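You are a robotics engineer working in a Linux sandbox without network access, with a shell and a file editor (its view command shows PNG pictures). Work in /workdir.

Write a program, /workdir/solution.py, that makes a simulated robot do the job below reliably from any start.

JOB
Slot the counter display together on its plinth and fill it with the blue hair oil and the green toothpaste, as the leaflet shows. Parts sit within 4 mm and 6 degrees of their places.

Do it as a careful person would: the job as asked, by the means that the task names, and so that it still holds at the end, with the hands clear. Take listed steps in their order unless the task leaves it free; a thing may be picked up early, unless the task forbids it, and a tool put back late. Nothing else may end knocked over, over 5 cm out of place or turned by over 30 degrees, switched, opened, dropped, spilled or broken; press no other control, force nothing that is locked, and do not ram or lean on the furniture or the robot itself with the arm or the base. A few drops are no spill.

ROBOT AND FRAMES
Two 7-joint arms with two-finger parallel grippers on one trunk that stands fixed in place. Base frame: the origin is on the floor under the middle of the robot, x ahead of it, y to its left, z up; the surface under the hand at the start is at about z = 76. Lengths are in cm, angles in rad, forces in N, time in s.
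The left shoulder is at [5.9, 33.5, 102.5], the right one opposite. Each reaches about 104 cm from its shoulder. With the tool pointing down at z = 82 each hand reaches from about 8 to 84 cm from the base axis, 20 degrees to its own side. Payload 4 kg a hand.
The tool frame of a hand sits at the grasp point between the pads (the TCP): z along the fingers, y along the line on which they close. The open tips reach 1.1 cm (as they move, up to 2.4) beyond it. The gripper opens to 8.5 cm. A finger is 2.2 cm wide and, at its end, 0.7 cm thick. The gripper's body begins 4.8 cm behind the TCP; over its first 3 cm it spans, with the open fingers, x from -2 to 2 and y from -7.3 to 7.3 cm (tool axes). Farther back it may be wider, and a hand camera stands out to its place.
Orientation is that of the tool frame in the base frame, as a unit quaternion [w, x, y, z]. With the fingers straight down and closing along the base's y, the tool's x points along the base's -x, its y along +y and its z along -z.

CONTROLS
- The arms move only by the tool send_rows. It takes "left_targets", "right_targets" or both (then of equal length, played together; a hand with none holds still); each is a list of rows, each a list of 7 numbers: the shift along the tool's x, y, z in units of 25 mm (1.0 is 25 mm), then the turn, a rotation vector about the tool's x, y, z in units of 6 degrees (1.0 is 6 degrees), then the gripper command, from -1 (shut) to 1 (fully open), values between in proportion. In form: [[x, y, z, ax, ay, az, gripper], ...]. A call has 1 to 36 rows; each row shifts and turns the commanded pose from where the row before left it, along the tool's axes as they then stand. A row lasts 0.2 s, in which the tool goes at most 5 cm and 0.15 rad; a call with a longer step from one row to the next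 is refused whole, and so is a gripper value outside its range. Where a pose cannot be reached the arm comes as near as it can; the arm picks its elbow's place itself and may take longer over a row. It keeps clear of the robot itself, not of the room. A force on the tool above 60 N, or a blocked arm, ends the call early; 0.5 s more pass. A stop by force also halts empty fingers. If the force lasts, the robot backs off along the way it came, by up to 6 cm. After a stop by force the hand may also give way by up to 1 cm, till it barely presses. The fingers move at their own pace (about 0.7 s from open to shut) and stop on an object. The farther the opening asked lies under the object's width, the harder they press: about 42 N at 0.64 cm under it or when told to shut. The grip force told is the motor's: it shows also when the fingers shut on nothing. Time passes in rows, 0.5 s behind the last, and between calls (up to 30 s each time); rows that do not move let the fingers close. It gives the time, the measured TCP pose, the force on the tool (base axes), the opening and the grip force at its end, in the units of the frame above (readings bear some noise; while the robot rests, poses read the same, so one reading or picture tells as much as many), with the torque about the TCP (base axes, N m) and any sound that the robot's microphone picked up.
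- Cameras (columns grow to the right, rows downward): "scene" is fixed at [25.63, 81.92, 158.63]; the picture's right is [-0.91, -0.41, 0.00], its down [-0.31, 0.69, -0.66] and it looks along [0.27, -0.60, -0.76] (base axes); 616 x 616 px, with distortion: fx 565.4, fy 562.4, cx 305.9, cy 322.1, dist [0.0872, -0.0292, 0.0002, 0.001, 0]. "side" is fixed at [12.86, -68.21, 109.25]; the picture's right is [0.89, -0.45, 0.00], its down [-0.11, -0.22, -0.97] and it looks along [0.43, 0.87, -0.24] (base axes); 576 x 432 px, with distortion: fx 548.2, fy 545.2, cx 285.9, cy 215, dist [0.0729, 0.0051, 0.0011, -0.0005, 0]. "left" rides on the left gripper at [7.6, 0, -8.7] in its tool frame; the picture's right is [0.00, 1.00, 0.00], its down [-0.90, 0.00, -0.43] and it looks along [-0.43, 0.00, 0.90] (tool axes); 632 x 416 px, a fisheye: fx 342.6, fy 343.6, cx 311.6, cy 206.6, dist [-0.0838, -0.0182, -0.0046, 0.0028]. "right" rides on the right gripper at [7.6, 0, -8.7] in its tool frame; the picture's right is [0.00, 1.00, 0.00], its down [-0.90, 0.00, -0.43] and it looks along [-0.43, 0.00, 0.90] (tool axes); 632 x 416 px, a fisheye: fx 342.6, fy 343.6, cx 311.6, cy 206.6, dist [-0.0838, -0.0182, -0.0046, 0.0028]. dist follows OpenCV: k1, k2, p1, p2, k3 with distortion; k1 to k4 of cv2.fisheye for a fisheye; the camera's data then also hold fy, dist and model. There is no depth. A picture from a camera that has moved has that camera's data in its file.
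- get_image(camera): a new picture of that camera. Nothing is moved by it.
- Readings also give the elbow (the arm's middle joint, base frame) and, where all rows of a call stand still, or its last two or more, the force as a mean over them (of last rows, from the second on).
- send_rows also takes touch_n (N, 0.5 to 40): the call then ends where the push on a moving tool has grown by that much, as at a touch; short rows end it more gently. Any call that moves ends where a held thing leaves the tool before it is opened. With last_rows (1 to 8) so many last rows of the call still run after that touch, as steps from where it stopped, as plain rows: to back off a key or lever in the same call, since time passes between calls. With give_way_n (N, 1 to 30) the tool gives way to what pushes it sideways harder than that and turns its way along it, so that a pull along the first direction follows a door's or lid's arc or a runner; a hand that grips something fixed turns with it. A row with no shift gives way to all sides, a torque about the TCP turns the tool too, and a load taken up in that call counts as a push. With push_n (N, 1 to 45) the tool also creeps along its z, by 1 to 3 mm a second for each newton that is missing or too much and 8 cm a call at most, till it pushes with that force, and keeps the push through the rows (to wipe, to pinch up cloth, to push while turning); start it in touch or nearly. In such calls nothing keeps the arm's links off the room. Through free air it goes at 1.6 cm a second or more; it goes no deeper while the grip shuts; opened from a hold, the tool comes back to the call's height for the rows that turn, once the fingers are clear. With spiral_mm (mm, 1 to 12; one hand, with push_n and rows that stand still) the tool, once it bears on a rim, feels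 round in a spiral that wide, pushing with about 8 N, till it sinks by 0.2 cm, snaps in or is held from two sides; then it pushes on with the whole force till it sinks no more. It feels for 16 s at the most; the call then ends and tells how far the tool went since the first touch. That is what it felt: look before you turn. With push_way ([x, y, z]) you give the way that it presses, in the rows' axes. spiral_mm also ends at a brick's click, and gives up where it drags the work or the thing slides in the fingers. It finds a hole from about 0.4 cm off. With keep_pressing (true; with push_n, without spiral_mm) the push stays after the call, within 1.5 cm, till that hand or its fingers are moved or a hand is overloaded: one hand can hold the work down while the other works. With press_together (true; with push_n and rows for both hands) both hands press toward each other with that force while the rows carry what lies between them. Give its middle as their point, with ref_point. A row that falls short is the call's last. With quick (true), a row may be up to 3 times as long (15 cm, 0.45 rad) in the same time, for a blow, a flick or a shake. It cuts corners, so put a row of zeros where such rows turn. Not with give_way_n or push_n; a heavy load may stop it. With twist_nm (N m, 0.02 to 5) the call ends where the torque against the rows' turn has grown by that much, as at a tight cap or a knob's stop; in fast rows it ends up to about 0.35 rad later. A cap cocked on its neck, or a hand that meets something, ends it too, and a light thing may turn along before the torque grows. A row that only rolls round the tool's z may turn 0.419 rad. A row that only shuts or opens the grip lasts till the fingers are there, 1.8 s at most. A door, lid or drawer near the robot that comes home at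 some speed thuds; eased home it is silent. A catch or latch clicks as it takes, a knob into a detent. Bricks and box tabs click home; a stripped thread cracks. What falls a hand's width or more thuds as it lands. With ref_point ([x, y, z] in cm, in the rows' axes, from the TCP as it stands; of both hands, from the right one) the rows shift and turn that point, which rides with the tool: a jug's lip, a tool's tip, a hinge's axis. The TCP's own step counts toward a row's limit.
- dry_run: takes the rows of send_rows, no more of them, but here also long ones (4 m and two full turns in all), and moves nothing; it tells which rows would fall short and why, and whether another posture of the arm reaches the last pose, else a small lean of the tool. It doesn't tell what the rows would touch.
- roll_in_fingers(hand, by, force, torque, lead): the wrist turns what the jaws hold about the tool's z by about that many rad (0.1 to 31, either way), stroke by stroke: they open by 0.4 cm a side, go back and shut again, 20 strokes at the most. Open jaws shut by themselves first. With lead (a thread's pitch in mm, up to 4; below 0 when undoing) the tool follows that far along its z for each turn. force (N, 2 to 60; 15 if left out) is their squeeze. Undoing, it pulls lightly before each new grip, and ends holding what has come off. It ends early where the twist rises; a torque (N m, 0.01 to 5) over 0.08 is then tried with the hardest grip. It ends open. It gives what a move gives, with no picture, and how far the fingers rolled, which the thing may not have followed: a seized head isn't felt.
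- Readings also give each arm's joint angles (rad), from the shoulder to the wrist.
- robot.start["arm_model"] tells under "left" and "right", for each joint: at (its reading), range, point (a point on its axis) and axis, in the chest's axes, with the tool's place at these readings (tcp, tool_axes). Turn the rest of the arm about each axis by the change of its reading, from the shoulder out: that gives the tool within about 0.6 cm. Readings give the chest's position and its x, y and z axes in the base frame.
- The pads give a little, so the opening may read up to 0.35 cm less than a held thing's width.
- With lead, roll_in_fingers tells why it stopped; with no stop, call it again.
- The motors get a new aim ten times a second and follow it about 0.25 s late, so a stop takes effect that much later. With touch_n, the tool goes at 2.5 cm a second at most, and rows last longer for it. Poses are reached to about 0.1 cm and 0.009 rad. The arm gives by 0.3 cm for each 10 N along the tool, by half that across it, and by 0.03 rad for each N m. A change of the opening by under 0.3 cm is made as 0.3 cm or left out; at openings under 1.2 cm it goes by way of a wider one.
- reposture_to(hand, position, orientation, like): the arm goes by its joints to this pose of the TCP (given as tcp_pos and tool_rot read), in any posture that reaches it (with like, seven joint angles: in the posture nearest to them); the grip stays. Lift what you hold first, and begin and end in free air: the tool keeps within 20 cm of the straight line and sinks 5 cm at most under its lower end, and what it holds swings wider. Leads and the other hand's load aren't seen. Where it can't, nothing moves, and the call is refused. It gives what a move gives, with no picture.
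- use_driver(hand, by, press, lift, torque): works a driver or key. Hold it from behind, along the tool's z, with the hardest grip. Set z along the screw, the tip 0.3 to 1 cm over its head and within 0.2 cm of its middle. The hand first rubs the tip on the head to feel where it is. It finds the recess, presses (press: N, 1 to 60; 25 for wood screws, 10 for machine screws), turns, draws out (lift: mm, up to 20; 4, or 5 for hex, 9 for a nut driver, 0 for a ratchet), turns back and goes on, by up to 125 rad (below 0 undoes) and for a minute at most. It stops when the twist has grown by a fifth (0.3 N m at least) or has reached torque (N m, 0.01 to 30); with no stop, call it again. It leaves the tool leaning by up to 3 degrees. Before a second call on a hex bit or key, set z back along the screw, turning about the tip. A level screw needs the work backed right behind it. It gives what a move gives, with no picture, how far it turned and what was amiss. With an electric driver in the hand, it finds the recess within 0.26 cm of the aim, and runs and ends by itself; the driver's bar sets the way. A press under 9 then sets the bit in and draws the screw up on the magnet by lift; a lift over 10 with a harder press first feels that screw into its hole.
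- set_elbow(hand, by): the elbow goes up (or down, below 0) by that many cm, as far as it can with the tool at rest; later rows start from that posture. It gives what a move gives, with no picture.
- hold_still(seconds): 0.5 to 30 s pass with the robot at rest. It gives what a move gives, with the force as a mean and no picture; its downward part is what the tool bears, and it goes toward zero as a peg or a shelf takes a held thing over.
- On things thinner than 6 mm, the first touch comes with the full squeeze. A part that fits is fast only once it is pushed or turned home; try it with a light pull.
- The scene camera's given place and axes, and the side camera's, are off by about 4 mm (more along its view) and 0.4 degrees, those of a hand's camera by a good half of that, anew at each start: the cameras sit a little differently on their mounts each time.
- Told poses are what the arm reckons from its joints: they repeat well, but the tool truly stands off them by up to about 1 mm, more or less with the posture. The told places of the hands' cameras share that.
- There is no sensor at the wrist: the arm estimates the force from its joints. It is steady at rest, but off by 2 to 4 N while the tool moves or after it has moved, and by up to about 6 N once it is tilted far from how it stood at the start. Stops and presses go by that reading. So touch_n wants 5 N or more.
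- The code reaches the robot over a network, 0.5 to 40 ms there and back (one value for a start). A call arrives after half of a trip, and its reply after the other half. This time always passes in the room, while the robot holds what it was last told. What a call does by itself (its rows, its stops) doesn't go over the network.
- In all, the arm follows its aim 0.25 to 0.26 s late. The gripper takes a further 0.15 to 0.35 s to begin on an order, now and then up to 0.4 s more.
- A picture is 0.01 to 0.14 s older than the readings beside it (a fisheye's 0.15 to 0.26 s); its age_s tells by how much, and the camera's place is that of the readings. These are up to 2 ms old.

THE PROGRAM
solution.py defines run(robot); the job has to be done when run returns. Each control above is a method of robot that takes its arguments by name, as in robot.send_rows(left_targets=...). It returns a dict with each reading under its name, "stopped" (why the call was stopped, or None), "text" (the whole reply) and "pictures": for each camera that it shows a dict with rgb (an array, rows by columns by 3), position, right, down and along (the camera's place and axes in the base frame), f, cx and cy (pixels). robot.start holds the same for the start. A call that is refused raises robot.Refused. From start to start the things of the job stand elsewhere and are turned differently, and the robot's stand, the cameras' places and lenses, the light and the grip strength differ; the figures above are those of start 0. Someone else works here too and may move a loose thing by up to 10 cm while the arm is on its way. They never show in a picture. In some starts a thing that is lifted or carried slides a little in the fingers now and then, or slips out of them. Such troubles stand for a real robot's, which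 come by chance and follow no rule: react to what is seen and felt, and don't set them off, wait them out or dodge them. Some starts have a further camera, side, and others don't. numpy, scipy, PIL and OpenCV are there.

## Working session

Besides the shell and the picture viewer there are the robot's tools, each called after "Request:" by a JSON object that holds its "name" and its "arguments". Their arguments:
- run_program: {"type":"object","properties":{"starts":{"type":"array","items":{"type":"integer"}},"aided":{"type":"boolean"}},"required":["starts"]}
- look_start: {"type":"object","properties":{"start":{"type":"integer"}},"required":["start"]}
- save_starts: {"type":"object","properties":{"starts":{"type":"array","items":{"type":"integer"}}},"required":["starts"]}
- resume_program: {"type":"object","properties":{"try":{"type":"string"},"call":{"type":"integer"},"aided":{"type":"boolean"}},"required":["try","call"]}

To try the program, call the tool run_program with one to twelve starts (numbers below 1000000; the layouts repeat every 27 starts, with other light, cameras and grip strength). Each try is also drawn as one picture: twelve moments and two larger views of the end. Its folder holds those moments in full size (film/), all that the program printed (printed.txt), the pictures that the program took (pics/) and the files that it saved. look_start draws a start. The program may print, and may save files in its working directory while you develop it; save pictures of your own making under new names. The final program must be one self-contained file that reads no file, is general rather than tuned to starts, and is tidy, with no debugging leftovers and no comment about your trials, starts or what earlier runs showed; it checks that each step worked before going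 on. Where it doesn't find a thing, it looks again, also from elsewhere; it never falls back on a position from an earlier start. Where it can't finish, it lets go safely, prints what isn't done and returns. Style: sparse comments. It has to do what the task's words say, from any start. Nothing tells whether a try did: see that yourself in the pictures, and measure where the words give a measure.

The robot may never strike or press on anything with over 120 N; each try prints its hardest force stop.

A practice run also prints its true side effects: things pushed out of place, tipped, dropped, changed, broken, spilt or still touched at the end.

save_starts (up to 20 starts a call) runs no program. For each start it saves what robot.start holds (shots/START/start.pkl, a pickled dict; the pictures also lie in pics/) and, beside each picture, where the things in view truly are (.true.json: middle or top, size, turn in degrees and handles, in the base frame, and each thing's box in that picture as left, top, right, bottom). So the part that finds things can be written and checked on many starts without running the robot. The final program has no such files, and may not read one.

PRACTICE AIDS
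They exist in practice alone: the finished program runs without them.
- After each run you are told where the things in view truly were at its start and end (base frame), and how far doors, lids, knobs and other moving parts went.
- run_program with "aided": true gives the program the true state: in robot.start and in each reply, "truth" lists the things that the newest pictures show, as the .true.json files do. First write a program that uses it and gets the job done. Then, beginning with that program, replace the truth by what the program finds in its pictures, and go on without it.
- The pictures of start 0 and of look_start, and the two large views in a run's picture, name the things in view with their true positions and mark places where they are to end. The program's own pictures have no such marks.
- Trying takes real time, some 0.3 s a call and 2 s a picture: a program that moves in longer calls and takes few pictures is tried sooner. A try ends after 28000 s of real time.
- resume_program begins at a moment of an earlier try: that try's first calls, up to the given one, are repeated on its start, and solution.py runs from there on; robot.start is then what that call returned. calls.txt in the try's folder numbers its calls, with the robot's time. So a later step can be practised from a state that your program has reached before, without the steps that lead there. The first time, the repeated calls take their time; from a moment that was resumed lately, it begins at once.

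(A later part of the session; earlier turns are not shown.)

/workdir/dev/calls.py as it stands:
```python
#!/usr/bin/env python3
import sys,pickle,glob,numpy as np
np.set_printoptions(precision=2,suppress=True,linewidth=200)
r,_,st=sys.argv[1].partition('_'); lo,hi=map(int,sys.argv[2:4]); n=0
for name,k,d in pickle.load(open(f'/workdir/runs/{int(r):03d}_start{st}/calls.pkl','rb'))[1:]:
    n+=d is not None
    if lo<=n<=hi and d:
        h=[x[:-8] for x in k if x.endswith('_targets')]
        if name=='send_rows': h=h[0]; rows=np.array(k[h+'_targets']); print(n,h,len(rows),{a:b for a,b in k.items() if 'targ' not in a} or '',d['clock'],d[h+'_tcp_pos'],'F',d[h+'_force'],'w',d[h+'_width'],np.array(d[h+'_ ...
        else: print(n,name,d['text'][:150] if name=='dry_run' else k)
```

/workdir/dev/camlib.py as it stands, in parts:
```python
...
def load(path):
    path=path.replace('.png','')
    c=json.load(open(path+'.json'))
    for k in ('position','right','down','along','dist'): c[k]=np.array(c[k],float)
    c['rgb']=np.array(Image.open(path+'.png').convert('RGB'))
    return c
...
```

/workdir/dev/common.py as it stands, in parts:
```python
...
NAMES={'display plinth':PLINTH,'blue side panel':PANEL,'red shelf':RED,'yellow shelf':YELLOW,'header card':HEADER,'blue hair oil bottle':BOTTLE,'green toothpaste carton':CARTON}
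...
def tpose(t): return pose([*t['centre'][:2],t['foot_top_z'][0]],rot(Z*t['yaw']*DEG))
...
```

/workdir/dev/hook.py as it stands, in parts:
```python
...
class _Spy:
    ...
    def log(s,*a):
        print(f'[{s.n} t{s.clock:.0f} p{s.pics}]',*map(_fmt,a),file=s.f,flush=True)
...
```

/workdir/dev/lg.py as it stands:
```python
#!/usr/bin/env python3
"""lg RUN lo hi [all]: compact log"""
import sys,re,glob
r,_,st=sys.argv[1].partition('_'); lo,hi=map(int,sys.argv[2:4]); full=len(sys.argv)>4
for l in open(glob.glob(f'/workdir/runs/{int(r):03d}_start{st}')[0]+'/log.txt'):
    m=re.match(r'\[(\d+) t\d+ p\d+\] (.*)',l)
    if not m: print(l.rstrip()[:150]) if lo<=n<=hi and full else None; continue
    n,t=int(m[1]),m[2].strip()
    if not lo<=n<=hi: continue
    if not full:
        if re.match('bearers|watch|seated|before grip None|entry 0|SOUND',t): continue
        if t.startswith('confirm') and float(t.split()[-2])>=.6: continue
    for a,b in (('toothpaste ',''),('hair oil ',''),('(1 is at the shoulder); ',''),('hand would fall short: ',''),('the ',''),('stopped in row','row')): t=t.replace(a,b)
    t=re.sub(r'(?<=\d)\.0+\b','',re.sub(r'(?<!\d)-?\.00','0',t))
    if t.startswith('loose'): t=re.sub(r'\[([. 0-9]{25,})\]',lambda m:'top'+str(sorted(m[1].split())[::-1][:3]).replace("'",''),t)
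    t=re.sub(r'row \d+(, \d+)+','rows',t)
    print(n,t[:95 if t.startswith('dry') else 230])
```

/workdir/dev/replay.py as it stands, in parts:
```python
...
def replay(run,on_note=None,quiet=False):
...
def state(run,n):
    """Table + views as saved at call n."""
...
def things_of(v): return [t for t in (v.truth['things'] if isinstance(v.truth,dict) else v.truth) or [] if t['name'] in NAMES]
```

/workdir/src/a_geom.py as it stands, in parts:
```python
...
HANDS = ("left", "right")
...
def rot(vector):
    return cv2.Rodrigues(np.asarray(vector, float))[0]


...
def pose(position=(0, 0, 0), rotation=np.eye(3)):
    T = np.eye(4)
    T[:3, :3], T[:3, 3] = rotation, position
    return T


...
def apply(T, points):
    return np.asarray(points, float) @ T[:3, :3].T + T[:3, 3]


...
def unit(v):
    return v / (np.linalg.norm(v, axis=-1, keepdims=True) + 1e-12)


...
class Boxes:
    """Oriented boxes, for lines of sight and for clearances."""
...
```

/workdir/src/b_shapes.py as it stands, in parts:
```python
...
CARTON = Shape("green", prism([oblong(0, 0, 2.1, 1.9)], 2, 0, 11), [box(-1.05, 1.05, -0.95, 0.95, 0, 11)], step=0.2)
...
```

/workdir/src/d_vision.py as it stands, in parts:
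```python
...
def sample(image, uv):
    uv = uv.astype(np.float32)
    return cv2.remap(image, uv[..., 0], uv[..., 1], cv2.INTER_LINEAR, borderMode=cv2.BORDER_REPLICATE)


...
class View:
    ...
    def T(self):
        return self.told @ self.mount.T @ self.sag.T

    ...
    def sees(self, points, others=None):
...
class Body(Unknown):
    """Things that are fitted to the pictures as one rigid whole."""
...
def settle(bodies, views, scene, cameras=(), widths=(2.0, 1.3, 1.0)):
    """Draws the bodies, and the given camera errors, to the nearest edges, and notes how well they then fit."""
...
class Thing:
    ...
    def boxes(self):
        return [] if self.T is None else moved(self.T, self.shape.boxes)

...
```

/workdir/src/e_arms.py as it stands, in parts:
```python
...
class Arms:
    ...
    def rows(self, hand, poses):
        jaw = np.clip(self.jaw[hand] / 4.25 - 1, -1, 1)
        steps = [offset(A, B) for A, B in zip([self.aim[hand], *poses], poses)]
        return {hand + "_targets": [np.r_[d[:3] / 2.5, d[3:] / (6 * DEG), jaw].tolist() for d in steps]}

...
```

```bash
cd /workdir && python3 dev/calls.py 11_7 1062 1073; python3 dev/lg.py 11_7 1040 1080; echo; python3 dev/calls.py 11_6 890 895 ; python3 dev/lg.py 11_6 870 900; python3 dev/calls.py 11_16 858 862; python3 dev/lg.py 11_16 845 865
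```

```text
1062 hold_still {'seconds': 0.6}
1063 left 7 {'touch_n': 20} 1720.8 [54.18, -9.96, 90.95] F [-0.6, -1.7, -0.6] w 1.48 [ 0.79  0.92  0.17  0.84 -0.14  1.38  0.34] 
1064 dry_run every row is in reach
1065 dry_run every row is in reach
1066 left 25  1726.4 [54.56, 27.04, 100.32] F [-2.8, -2.4, 18.2] w 1.48 [ 0.28  0.46  0.25  1.42 -0.12  1.27  1.01] 
1067 dry_run every row is in reach
1068 left 4  1727.7 [54.41, 27.0, 100.37] F [-0.9, -2.8, 4.2] w 1.48 [ 0.28  0.46  0.25  1.4  -0.11  1.29  1.  ] 
1069 dry_run every row is in reach
1070 left 5  1729.3 [54.54, 26.94, 98.97] F [-3.6, -2.3, 30.0] w 1.52 [ 0.27  0.47  0.24  1.45 -0.12  1.23  1.01] 
1071 dry_run every row is in reach
1072 left 24  1734.8 [49.86, -10.21, 90.16] F [-2.5, -2.1, -0.4] w 1.52 [ 0.85  0.85  0.17  1.02 -0.14  1.28  0.33] 
1073 dry_run every row is in reach
1040 spot [54.50 -9.50 82]
1040 loose [54.50 -9.50 82] [.35 .33 .33] top[.72, .70, .68] | T 54.2 -9.9 81.2 y31 t0 d[.09 .03 .05] 1.3
1050 confirm bottle 1 <.02 -.07 -.02|0 -0.2 -0.1> .59 154.48
1050 confirm bottle 1 <.02 .08 -.02|0.3 -0.2 -0.1> .55 147.57
1051 plan bottle left -2 .23 [0 0 9.60] [0 0 -1] 163.80 True
1056 confirm bottle 1 <-.11 -.05 .01|-0 -0 0.1> .59 68.76
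1056 confirm bottle 1 <.01 -.01 0|0.2 -0.6 0.1> .59 68.71
1062 gripped 1.48 21.60 [-1.90 -1.60 1.30] | T 54.2 -9.9 81.3 y31 t0 d[-.02 -.04 -.05] 1.5
1062 way out [0 0 0]
1066 travel left [54.39 27.01 99.23] fell short
1068 travel left [54.39 27.01 101.23] fell short
1070 travel left [54.39 27.01 97.23] fell short
1070 travel left [54.39 27.01 95.73] no clear way
1070 TROUBLE left hand did not get to display
1070 travel left [61.56 -19.38 92.69] no clear way
1070 travel left [61.57 -19.38 92.69] no clear way
1072 travel left [50.14 -10.27 92.05] fell short

890 get_image {'camera': 'scene'}
891 get_image {'camera': 'side'}
892 right 1  1505.7 [49.29, -11.05, 96.73] F [-0.8, -0.5, 0.4] w 3.12 [ 0.21  0.63  0.5   2.01 -1.42  1.45  2.89] 
893 right 7  1508.1 [50.83, -7.04, 90.04] F [-0.2, 1.1, 2.2] w 3.12 [-0.48  1.31 -0.56  1.73 -1.15  1.2   3.06] 
894 right 5  1509.9 [50.34, -7.22, 91.46] F [-1.5, -0.4, 3.6] w 3.12 [-0.5   1.31 -0.59  1.74 -1.14  1.22  3.07] 
895 dry_run every row is in reach
874 confirm bottle 1 <-.01 -.01 0|-0 0.1 -0.3> .59 48.41
880 gripped 2.77 17.80 [.40 .70 1.70] | T 47.7 20.5 83.5 y-11 t1 d[-.03 -.32 -3.11] 1
880 way out [-.05 .13 3]
882 meet right [0 0 9.60] [0 .64 -.77] True [49.63 4.95 95.39] [.12 -.89 -.45] [.12 .89 -.45]
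891 load <-.28 -.01 -.12|0 -2.1 -1.9> .42 201.50 [.33 .28 .29] | T 49.8 3.5 94.7 y-1 t76 d[.28 -2.81 -.81] 2.2 myt104
891 load wide <-.36 -.03 -.62|-2.7 -46 0.2> .46 140.88 [.51 .39 .60] | T 49.8 3.5 94.7 y-1 t76 d[.63 -.71 -2.78] -0.7 myt146
891 confirm bottle 1 <0 0 0|0.1 0.1 -0.1> .46 142.40
891 confirm bottle 1 <0 -.04 .04|2.3 -0.2 1.3> .46 120.66
893 STOPPED send_rows row 7 (right hand): arm was blocked (hand on something outside); commanded pose is now measured one
893 before grip row 7 (right hand): arm was blocked (hand on something outside); commanded pose is now measured one <4.04 .23 -4.61|1.4 -12.9 -1.1> | T 49.9 3.5 94.6 y-1 t76 d[.53 -.71 -2.68] -0.7 myt146
894 STOPPED send_rows row 3 (right hand): arm was blocked (forearm on something outside); commanded pose is now measured one
894 TROUBLE fingers did not get hold of bottle
897 meet right [0 0 9.60] [0 -.41 -.91] True [50.06 4.65 93.66] [.12 -.89 -.45] [.12 .89 -.45]
858 right 4  1455.3 [47.57, 20.3, 100.84] F [0.0, -1.3, -0.1] w 3.08 [ 0.82  1.09 -1.09  0.39  1.11  1.82  1.53] 
859 right 1  1456.7 [47.57, 20.3, 100.84] F [0.1, -1.2, -0.1] w 0.77 [ 0.82  1.09 -1.09  0.39  1.1   1.82  1.53] 
860 hold_still {'seconds': 0.6}
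861 right 6  1459.4 [47.43, 20.16, 105.08] F [1.9, -1.5, -1.4] w 3.17 [ 0.97  1.11 -1.02  0.02  1.15  1.96  1.74] 
853 gripped 1.47 26.10 [.70 -1.20 -.80] | T 65.3 -15.8 81.9 y-72 t0 d[-.03 .02 .11] -0
860 FORCED DROP bottle 17 23
860 travel right [47.53 20.22 99.40] dropped
861 TROUBLE bottle slipped out of fingers
861 Traceback (most recent call last):
861 END real 1889.17 cpu 336.07
```

```bash
cd /workdir && cat dev/common.py; cat dev/loose.py; ls runs/01*/state_*.pkl | wc -l; for r in 10_3 11_5 11_6 11_7 11_16; do echo $r; python3 dev/lg.py $r 0 3000 | grep -E "DROP carton|carton slipped|meet|PLACED carton" | cut -c1-110; done
```

```text
import sys,glob,json,pickle
sys.path.insert(0,'/workdir/dev')
import camlib
from camlib import load,montage,truth
from PIL import Image
for _f in sorted(glob.glob(__import__('os').environ.get('SRC','/workdir/src')+'/*.py')): exec(compile(open(_f).read(),_f,'exec'))
def note(*a,**k): pass
NAMES={'display plinth':PLINTH,'blue side panel':PANEL,'red shelf':RED,'yellow shelf':YELLOW,'header card':HEADER,'blue hair oil bottle':BOTTLE,'green toothpaste carton':CARTON}
SN={PLINTH:'plinth',PANEL:'panel',RED:'red',YELLOW:'yellow',HEADER:'header',BOTTLE:'bottle',CARTON:'carton'}
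def tpose(t): return pose([*t['centre'][:2],t['foot_top_z'][0]],rot(Z*t['yaw']*DEG))
np.set_printoptions(precision=3,suppress=True,linewidth=170)
def overlay(view,things,scene=None,k=2,crop=True):
    im=cv2.resize(np.asarray(view.data['rgb']),None,fx=k,fy=k,interpolation=cv2.INTER_CUBIC); allp=[]
    for t in things:
        if t.T is None or t.shape.colour is None: continue
        l=Outline(view,t.shape,t.T,Boxes(b for o in (scene or things) if o is not t for b in o.boxes()),4)
        if l.count<8: continue
        l.match(1.0); allp.append(l.uv)
        for p,m,tr in zip(l.uv,l.miss,l.trust):
            cv2.circle(im,tuple(np.round(((p+.5)*k-.5)*16).astype(int)),12,(0,255,0) if abs(m)<1 and tr>.3 else (255,0,255),-1,cv2.LINE_AA,4)
    if crop and allp:
        p=np.vstack(allp)*k; a=np.maximum(p.min(0)-30,0).astype(int); b=(p.max(0)+30).astype(int); im=im[a[1]:b[1],a[0]:b[0]]
    return im[::-1,::-1] if view.name in HANDS else im
def row(ims,f='/tmp/o.png'):
    h=max(i.shape[0] for i in ims)
    Image.fromarray(np.hstack([np.pad(i,((0,h-i.shape[0]),(0,4),(0,0))) for i in ims])).save(f)
exec(open('/workdir/dev/replay.py').read())
import time
def err(shape,T,t):
    d=np.linalg.norm(apply(T,shape.middle)-t['centre']); best=999
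    syms={CARTON:[rot(a*np.pi*X)@rot(b*np.pi/2*Z) for a in (0,1) for b in range(4)],PANEL:[np.eye(3)],BOTTLE:[rot(b*np.pi*Z) for b in (0,1)],HEADER:[rot(b*np.pi*Z) for b in (0,1)]}.get(shape,[rot(a*np.pi*X)@rot(b*np.pi*Z) for a in (0,1) for b in (0,1)])
    for S in syms:
        R=T[:3,:3]@S; best=min(best,np.hypot(np.arccos(np.clip(R[2,2],-1,1))/DEG-t['tilt'],wrap(heading(R[:,0])-t['yaw']*DEG)/DEG*np.hypot(*R[:2,0])))
    return d,best
def cases(args):
    for a in args:
        run,_,ns=a.partition(':'); r,_,st=run.partition('_')
        ns=[int(x) for x in ns.split(',')] if ns else sorted(int(f.split('_')[-1][:-4]) for f in glob.glob(f'/workdir/runs/{int(r):03d}_start{st}/state_*.pkl'))
        for n in ns:
            s=state(run,n)
            if s['spot'] is not None: yield run,n,s
if __name__=='__main__':
    got={}; seen={}
    def note(*a,**k): got.update(k,a=a)
    for run,n,s in cases(sys.argv[1:]):
        tb,th,vs=s['tb'],s['thing'],s['views']; th.T=None; t0=time.time()
        ts=[t for t in things_of(vs[-1]) if NAMES[t['name']] is th.shape and not any(o.T is not None and o.shape is th.shape and np.linalg.norm(o.middle-t['centre'])<.7 for o in tb.parts)]
        if not ts: print(run,n,'no truth'); continue
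        t=min(ts,key=lambda t:np.linalg.norm(t['centre']-s['spot'])); key=(run,*np.round(t['centre'])); seen[key]=seen.get(key,0)+1
        if seen[key]>2 and ':' not in sys.argv[1]: continue
        scan=Scan(vs,tb.scene+tb.clutter); sup=tb.find_loose(th,scan,s['spot'])
        es=[(f,err(th.shape,T,t)) for f,T in got['fits']]
        print(run,n,SN[th.shape],len(vs),t['centre'],t['tilt'],f'sup {sup:.2f} err %.2f %.0f'%err(th.shape,th.T,t),'wrong %.2f'%max([0]+[f for f,(d,a) in es if d>.6 or a>15]),f'{time.time()-t0:.0f}s',flush=True)
        if len(sys.argv)==2 and ':' in sys.argv[1]: row([overlay(v,[th],tb.scene,k=3) for v in vs if v.name in HANDS])
149
10_3
229 PLACED carton -2 | T 48.8 27.8 83.7 y-84 t0 d[.05 .08 -.06] 0.2
264 PLACED carton -1 | T 49.2 24.1 83.7 y-84 t0 d[0 .11 -.01] 0.6
296 PLACED carton 0 | T 49.7 20.3 83.7 y-83 t0 d[-.06 .10 -.01] -0.4
328 PLACED carton 1 | T 50.1 16.5 83.7 y-83 t0 d[.01 -.05 .06] -0.7
345 TROUBLE carton slipped out of fingers
394 meet left [0 0 9.60] [0 .28 -.96] True [42.56 -1.72 91.89] [.20 .62 -.76] [.20 -.62 -.76]
448 PLACED carton 2 | T 50.7 12.8 83.7 y-83 t180 d[.03 -.01 0] -0.6 myt0
11_5
236 FORCED DROP carton 18 79
237 TROUBLE carton slipped out of fingers
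284 FORCED DROP carton 68 79
285 TROUBLE carton slipped out of fingers
323 FORCED DROP carton 43 79
324 TROUBLE carton slipped out of fingers
11_6
214 FORCED DROP carton 12 19
215 TROUBLE carton slipped out of fingers
263 PLACED carton 2 | T 48.7 25.4 83.7 y-12 t0 d[-.09 .06 -.03] 0.6
282 FORCED DROP carton 4 19
283 TROUBLE carton slipped out of fingers
346 PLACED carton 1 | T 45.2 26.1 83.7 y-12 t0 d[-.12 -.13 .07] 0.1
380 PLACED carton 0 | T 41.5 26.9 83.7 y168 t0 d[-.11 -.10 .11] 0
399 FORCED DROP carton 12 26
400 TROUBLE carton slipped out of fingers
431 meet right [0 0 3.40] [0 1 0] False [39.77 1.24 95.66] [-.12 -.71 -.70] [-.12 .71 -.70]
451 TROUBLE carton slipped out of fingers
746 PLACED carton -1 | T 37.8 27.7 83.7 y168 t180 d[-.04 -.18 .05] 0.3 myt0
780 PLACED carton -2 | T 34 28.3 83.7 y169 t0 d[.03 -.09 .10] -0.7
882 meet right [0 0 9.60] [0 .64 -.77] True [49.63 4.95 95.39] [.12 -.89 -.45] [.12 .89 -.45]
897 meet right [0 0 9.60] [0 -.41 -.91] True [50.06 4.65 93.66] [.12 -.89 -.45] [.12 .89 -.45]
917 meet right [0 0 9.60] [0 -.28 -.96] True [41.91 4.14 93.46] [-.07 -.91 -.41] [-.07 .91 -.41]
11_7
236 PLACED carton -2 | T 56.9 22.8 83.7 y-148 t0 d[.11 .05 -.13] -0.9
270 PLACED carton -1 | T 53.7 20.8 83.7 y-149 t0 d[.17 .06 -.07] 0.2
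323 PLACED carton 0 | T 50.5 18.6 83.7 y-149 t1 d[.06 .19 -.08] -0.6
345 FORCED DROP carton 2 25
346 TROUBLE carton slipped out of fingers
417 PLACED carton 1 | T 47.2 16.9 83.7 y31 t0 d[.12 .08 -.04] 0.1
451 PLACED carton 2 | T 44 14.9 83.7 y31 t0 d[.13 .05 -.09] -0.1
669 dry right rows (row 2: arm would meet other arm; short by 0.9 cm and 0.017 rad; no clear postur
670 dry right rows (row 2: arm would meet other arm; short by 1 cm and 0.017 rad; no clear posture 
671 dry right rows (row 2: arm would meet other arm; short by 1.5 cm and 0.035 rad; no clear postur
672 dry right rows (row 2: arm would meet other arm; short by 1.2 cm and 0.035 rad; another posture
673 dry right rows (row 2: arm would meet other arm; short by 1.5 cm and 0.035 rad; no clear postur
674 dry right rows (row 2: arm would meet other arm; short by 1.4 cm and 0.035 rad; no clear postur
675 dry right rows (row 8: arm would meet other arm; short by 1.5 cm and 0.122
676 dry right rows (row 10: arm would meet other arm; short by 1.5 cm
677 dry right rows (row 5: arm would meet other arm; short by 0.9 cm and 0
678 dry right rows (row 5: arm would meet other arm; short by 0.5 cm and 0
679 dry right rows (row 6: arm would meet other arm; short by 1.1
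680 dry right rows (row 4: arm would meet other arm; short by 0.6 cm and 0.052 rad; ano
681 dry right rows (row 2: arm would meet other arm; short by 0.9 cm and 0.017 rad; no clear postur
682 dry right rows (row 2: arm would meet other arm; short by 1.5 cm and 0.035 rad; no clear postur
683 dry right rows (row 2: arm would meet other arm; short by 1.5 cm and 0.035 rad; no clear postur
684 dry right rows (row 2: arm would meet other arm; short by 1.2 cm and 0.035 rad; another posture
685 dry right rows (row 2: arm would meet other arm; short by 1.5 cm and 0.035 rad; no clear postur
686 dry right rows (row 2: arm would meet other arm; short by 1.3 cm and 0.035 rad; no clear postur
687 dry right rows (row 4: arm would meet other arm; short by 0.9 cm and 0.052 rad; ano
688 dry right rows (row 5: arm would meet other arm; short by 0.9 cm and 0
689 dry right rows (row 5: arm would meet other arm; short by 0.6 cm and 0
690 dry right rows (row 6: arm would meet other arm; short by 1.2
691 dry right rows (row 4: arm would meet other arm; short by 0.5 cm and 0.035 rad; ano
692 dry right rows (row 5: arm would meet other arm; short by 0.4 cm a
693 dry right rows (row 2: arm would meet other arm; short by 1.1 cm and 0.035 rad; no clear postur
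694 dry right rows (row 2: arm would meet other arm; short by 0.7 cm and 0.017 rad; no clear postur
695 dry right rows (row 2: arm would meet other arm; short by 1.1 cm and 0.052 rad; no clear postur
696 dry right rows (row 2: arm would meet other arm; short by 0.8 cm and 0.035 rad; another posture
697 dry right rows (row 3: arm would meet other arm; short by 1.4 cm and 0.07 rad; no clear posture
698 dry right rows (row 3: arm would meet other arm; short by 1.5 cm and 0.07 rad; no clear posture
699 dry right rows (row 8: arm would meet other arm; short by 1.8 cm and 0.262 rad; no clear po
700 dry right rows (row 7: arm would meet other arm; short by 1.7 cm and 0.244 rad; no clear postur
701 dry right rows (row 7: arm would meet other arm; short by 1.5 cm and 0.192 rad; no clear postur
702 dry right rows (row 6: arm would meet other arm; short by 0.3 cm and 0.035 rad; another posture
703 dry right rows (row 8: arm would meet other arm; short by 0.5 cm and 0.07 rad; no clear posture
704 dry right rows (row 7: arm would meet other arm; short by 1.9 cm and 0.262 rad; no clear postur
705 dry right rows (row 2: arm would meet other arm; short by 0.7 cm and 0.035 rad; another posture
706 dry right rows (row 3: arm would meet other arm; short by 1.3 cm and 0.07 rad; no clear posture
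707 dry right rows (row 3: arm would meet other arm; short by 1.4 cm and 0.07 rad; no clear posture
708 dry right rows (row 2: arm would meet other arm; short by 0.9 cm and 0.035 rad; no clear postur
709 dry right rows (row 2: arm would meet other arm; short by 1.2 cm and 0.052 rad; no clear postur
710 dry right rows (row 3: arm would meet other arm; short by 1.9 cm and 0.105 rad; no clear postur
711 dry right rows (row 7: arm would meet other arm; short by 0.4 cm and 0.052 rad; no clear
712 dry right rows (row 6: arm would meet other arm; short by 0.3 cm and 0.052 rad; no clear postur
713 dry right rows (row 7: arm would meet other arm; short by 1.5 cm and 0.192 rad; no clear postur
714 dry right rows (row 9: arm would meet other arm; short by 1.7 cm and 0.244 rad; no clear postur
715 dry right rows (row 6: arm would meet other arm; short by 0.3 cm and 0.035 rad; another posture
716 dry right rows (row 8: arm would meet other arm; short by 0.7 cm and 0.105 rad; no clear postur
807 dry left rows (row 10: arm would meet other arm; short by 1.9 cm and 0.052 rad; another posture
808 dry left rows (row 8: arm would meet other arm; short by 2.5 cm and 0.087 rad; another posture 
809 meet left [0 0 9.60] [0 0 -1] True [49.91 -2.95 93.46] [-.09 .87 -.49] [-.09 -.87 -.49]
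11_16
242 PLACED carton 2 | T 53.5 23 83.7 y-27 t0 d[.05 -.09 -.06] 0.1
285 PLACED carton 1 | T 50.1 24.7 83.7 y153 t0 d[.11 -.08 -.06] 0.1
318 PLACED carton 0 | T 46.8 26.3 83.7 y153 t0 d[.08 -.11 -.10] 0.3
361 PLACED carton -1 | T 43.4 28.1 83.7 y153 t0 d[.06 -.11 -.11] 0.3
405 PLACED carton -2 | T 39.9 29.8 83.7 y-27 t0 d[.13 .05 -.06] -0.4
770 meet left [0 0 9.60] [0 -.83 -.56] True [49.35 -4.59 96.35] [.12 .88 -.45] [.12 -.88 -.45]
```

```bash
cd /workdir && cat > dev/cartdata.py <<'E'
exec(open('/workdir/dev/replay.py').read())
out=[]
for run in ('10_0','10_3','11_5','11_6','11_7','11_16'):
    r,_,st=run.partition('_')
    ns=sorted(int(f.split('_')[-1][:-4]) for f in glob.glob(f'/workdir/runs/{int(r):03d}_start{st}/state_*.pkl'))
    s=state(run,ns[-1]); tb=s['tb']
    for n,cam in s['pics']:
        if cam not in HANDS or n>800: continue
        v=s['view'](n); ts=things_of(v)
        ths=[Thing(t['name'],NAMES[t['name']],tpose(t)) for t in ts if t['tilt']<3 or t['tilt']>177]; tl=[t['tilt'] for t in ts if t['tilt']<3 or t['tilt']>177]
        scene=ths+[k.stand for k in tb.kits]
        for th,tilt in zip(ths,tl):
            if th.shape is not CARTON or np.linalg.norm(th.middle-v.T[:3,3])>40 or th.T[2,3]>79: continue
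            b=Body([th],[.1,.1,.05,.01,.01,.02]); settle([b],[v],scene)
            others=Boxes(x for o in scene if o is not th for x in o.boxes())
            for k in range(4):
                F=th.T@pose(rotation=rot(k*np.pi/2*Z)); h=(.95,1.05)[k%2]
                u,z=np.meshgrid(np.arange(-.9,.91,.05),np.arange(10,.99,-.1))
                P=apply(F,np.dstack([u,np.full_like(u,-h),z]).reshape(-1,3))
                e=v.T[:3,3]-P.mean(0); d=np.linalg.norm(e); c=unit(e)@-F[:3,1]
                if c<.25: continue
                uv,seen=v.sees(P,others); seen=seen.reshape(u.shape)
                if seen[20:70].mean()<.8: continue
                uv=uv.reshape(*u.shape,2); a=uv[45,-1]-uv[45,0]; t=unit(uv[50,18]-uv[40,18]); px=abs(a[0]*t[1]-a[1]*t[0])/1.8
                out.append(dict(run=run,n=n,k=k,tilt=tilt,d=d,c=c,px=px,im=sample(v.image,uv),seen=seen))
    print(run,len(out),flush=True)
pickle.dump(out,open('/tmp/cart.pkl','wb'))
E
time python3 dev/cartdata.py; cat > /tmp/t.py <<'E'
import pickle,numpy as np,cv2
from PIL import Image
o=pickle.load(open('/tmp/cart.pkl','rb')); rows=[]
for par in (0,1):
    l=sorted([x for x in o if x['k']%2==par and x['tilt']<3],key=lambda x:-x['px']); l=l[::max(1,len(l)//18)][:18]
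    print([round(x['px'],1) for x in l],[round(x['c'],1) for x in l])
    rows.append(np.hstack([np.pad(cv2.resize(x['im'],None,fx=1.5,fy=3),((0,2),(0,2),(0,0))) for x in l]))
Image.fromarray(np.vstack(rows).astype(np.uint8)).save('/tmp/o.png')
E
python3 /tmp/t.py | sed 's/np.float64//g'
```

```text
10_0 27
10_3 67
11_5 106
11_6 179
11_7 203
11_16 221
[(18.7), (16.7), (14.4), (12.4), (10.9), (10.6), (10.0), (9.6), (9.4), (9.2), (8.8), (8.5), (8.2), (7.4), (7.0), (6.6), (5.8), (5.3)] [(0.5), (0.8), (0.4), (0.4), (0.8), (0.6), (0.6), (0.6), (0.5), (0.6), (0.6), (0.7), (0.7), (0.5), (0.6), (0.4), (0.4), (0.4)]
[(21.0), (17.3), (16.9), (16.5), (15.3), (12.8), (10.4), (9.7), (9.3), (8.7), (7.4), (6.7), (6.6), (6.2), (5.7), (5.6), (5.3), (5.0)] [(0.3), (0.5), (0.4), (0.3), (0.3), (0.5), (0.6), (0.4), (0.4), (0.4), (0.5), (0.5), (0.3), (0.4), (0.7), (0.5), (0.4), (0.3)]
real	1m12.768s
user	1m10.916s
sys	0m2.009s
```

View /tmp/o.png

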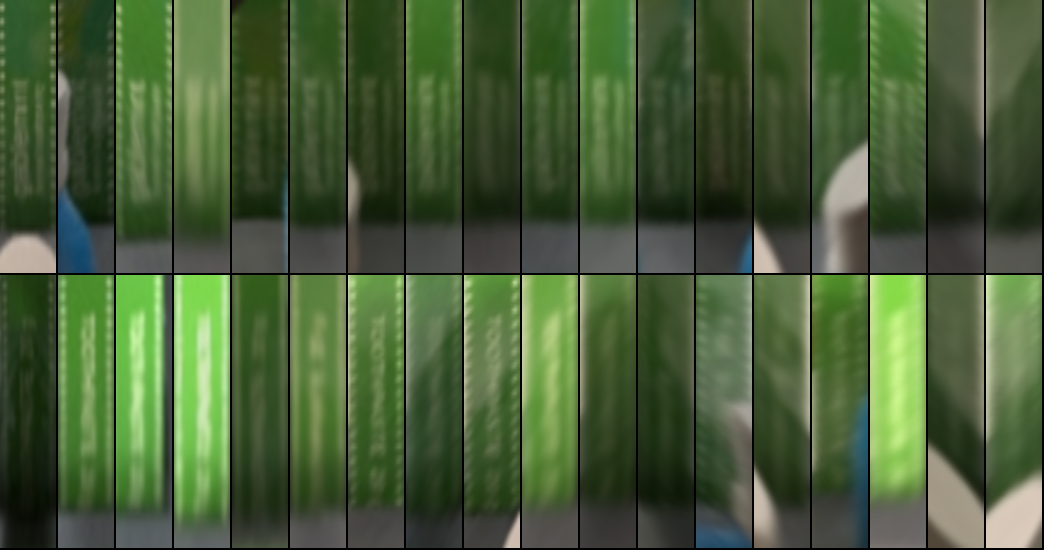

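```bash
cd /workdir && cat > /tmp/t.py <<'E'
import pickle,numpy as np,cv2
from scipy import ndimage,signal
np.set_printoptions(precision=2,suppress=True,linewidth=200)
o=pickle.load(open('/tmp/cart.pkl','rb')); u=np.arange(-.9,.91,.05)
def prof(x): return np.log(x['im'][27:63].mean(-1).mean(0)+5)
for par in (0,1):
    l=[x for x in o if x['k']%2==par and x['tilt']<3 and x['px']>12]; print(len(l),np.mean([prof(x)-prof(x)[3:-3].min() for x in l],0))
def corr(p,bands):
    t=ndimage.gaussian_filter1d(sum(w*((u>a)&(u<b)) for a,b,w in bands).astype(float),1.3)[5:-5]; t=signal.detrend(t); t/=np.linalg.norm(t)
    return max(t@q/np.linalg.norm(q) for s in range(-3,4) for q in [signal.detrend(p[5+s:len(p)-5+s])])
W=[(-.48,.02,1),(.27,.52,.8)]; F=[(-b,-a,w) for a,b,w in W]; N=[(-.18,.18,1)]
for lo,hi in ((4,7),(7,9),(9,12),(12,30)):
  for par in (0,1):
    l=[x for x in o if x['k']%2==par and lo<=x['px']<hi]
    c=np.array([[corr(prof(x),b) for b in ((W,F,N) if x['tilt']<3 else (F,W,N))] for x in l])
    print(lo,hi,par,len(l),'mean',c.mean(0),'win',np.bincount(c.argmax(1),minlength=3),'W-F pct',np.percentile(c[:,0]-c[:,1],[0,10,50,90,100]),'best',np.percentile(c.max(1),[0,10,50]))
E
python3 /tmp/t.py
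```

```text
24 [0.34 0.37 0.33 0.23 0.13 0.08 0.07 0.1  0.16 0.26 0.36 0.39 0.39 0.37 0.36 0.35 0.34 0.3  0.21 0.1  0.03 0.02 0.05 0.14 0.24 0.3  0.31 0.29 0.22 0.12 0.05 0.03 0.07 0.18 0.28 0.32 0.27]
22 [0.23 0.33 0.4  0.4  0.34 0.25 0.17 0.12 0.11 0.12 0.15 0.18 0.22 0.28 0.32 0.37 0.41 0.43 0.42 0.39 0.36 0.32 0.27 0.23 0.19 0.16 0.16 0.17 0.18 0.18 0.2  0.25 0.3  0.34 0.33 0.28 0.18]
4 7 0 27 mean [ 0.73 -0.04  0.67] win [19  0  8] W-F pct [0.4  0.42 0.84 0.98 1.08] best [0.03 0.39 0.87]
4 7 1 37 mean [0.4  0.29 0.79] win [ 2  1 34] W-F pct [-0.55 -0.29  0.14  0.59  0.74] best [0.19 0.6  0.88]
7 9 0 35 mean [0.94 0.1  0.7 ] win [34  0  1] W-F pct [0.54 0.72 0.81 1.02 1.09] best [0.54 0.89 0.96]
7 9 1 8 mean [0.37 0.42 0.88] win [0 0 8] W-F pct [-0.51 -0.48 -0.06  0.31  0.44] best [0.83 0.85 0.87]
9 12 0 44 mean [0.92 0.21 0.59] win [42  2  0] W-F pct [-0.58  0.53  0.74  0.9   0.98] best [-0.15  0.91  0.98]
9 12 1 16 mean [0.32 0.51 0.87] win [ 0  0 16] W-F pct [-0.45 -0.43 -0.29  0.31  0.4 ] best [0.8  0.85 0.88]
12 30 0 24 mean [0.93 0.25 0.49] win [23  1  0] W-F pct [-0.13  0.62  0.71  0.8   0.81] best [0.19 0.94 0.98]
12 30 1 26 mean [0.47 0.41 0.84] win [ 4  0 22] W-F pct [-0.43 -0.37  0.07  0.68  0.9 ] best [0.62 0.78 0.88]
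```

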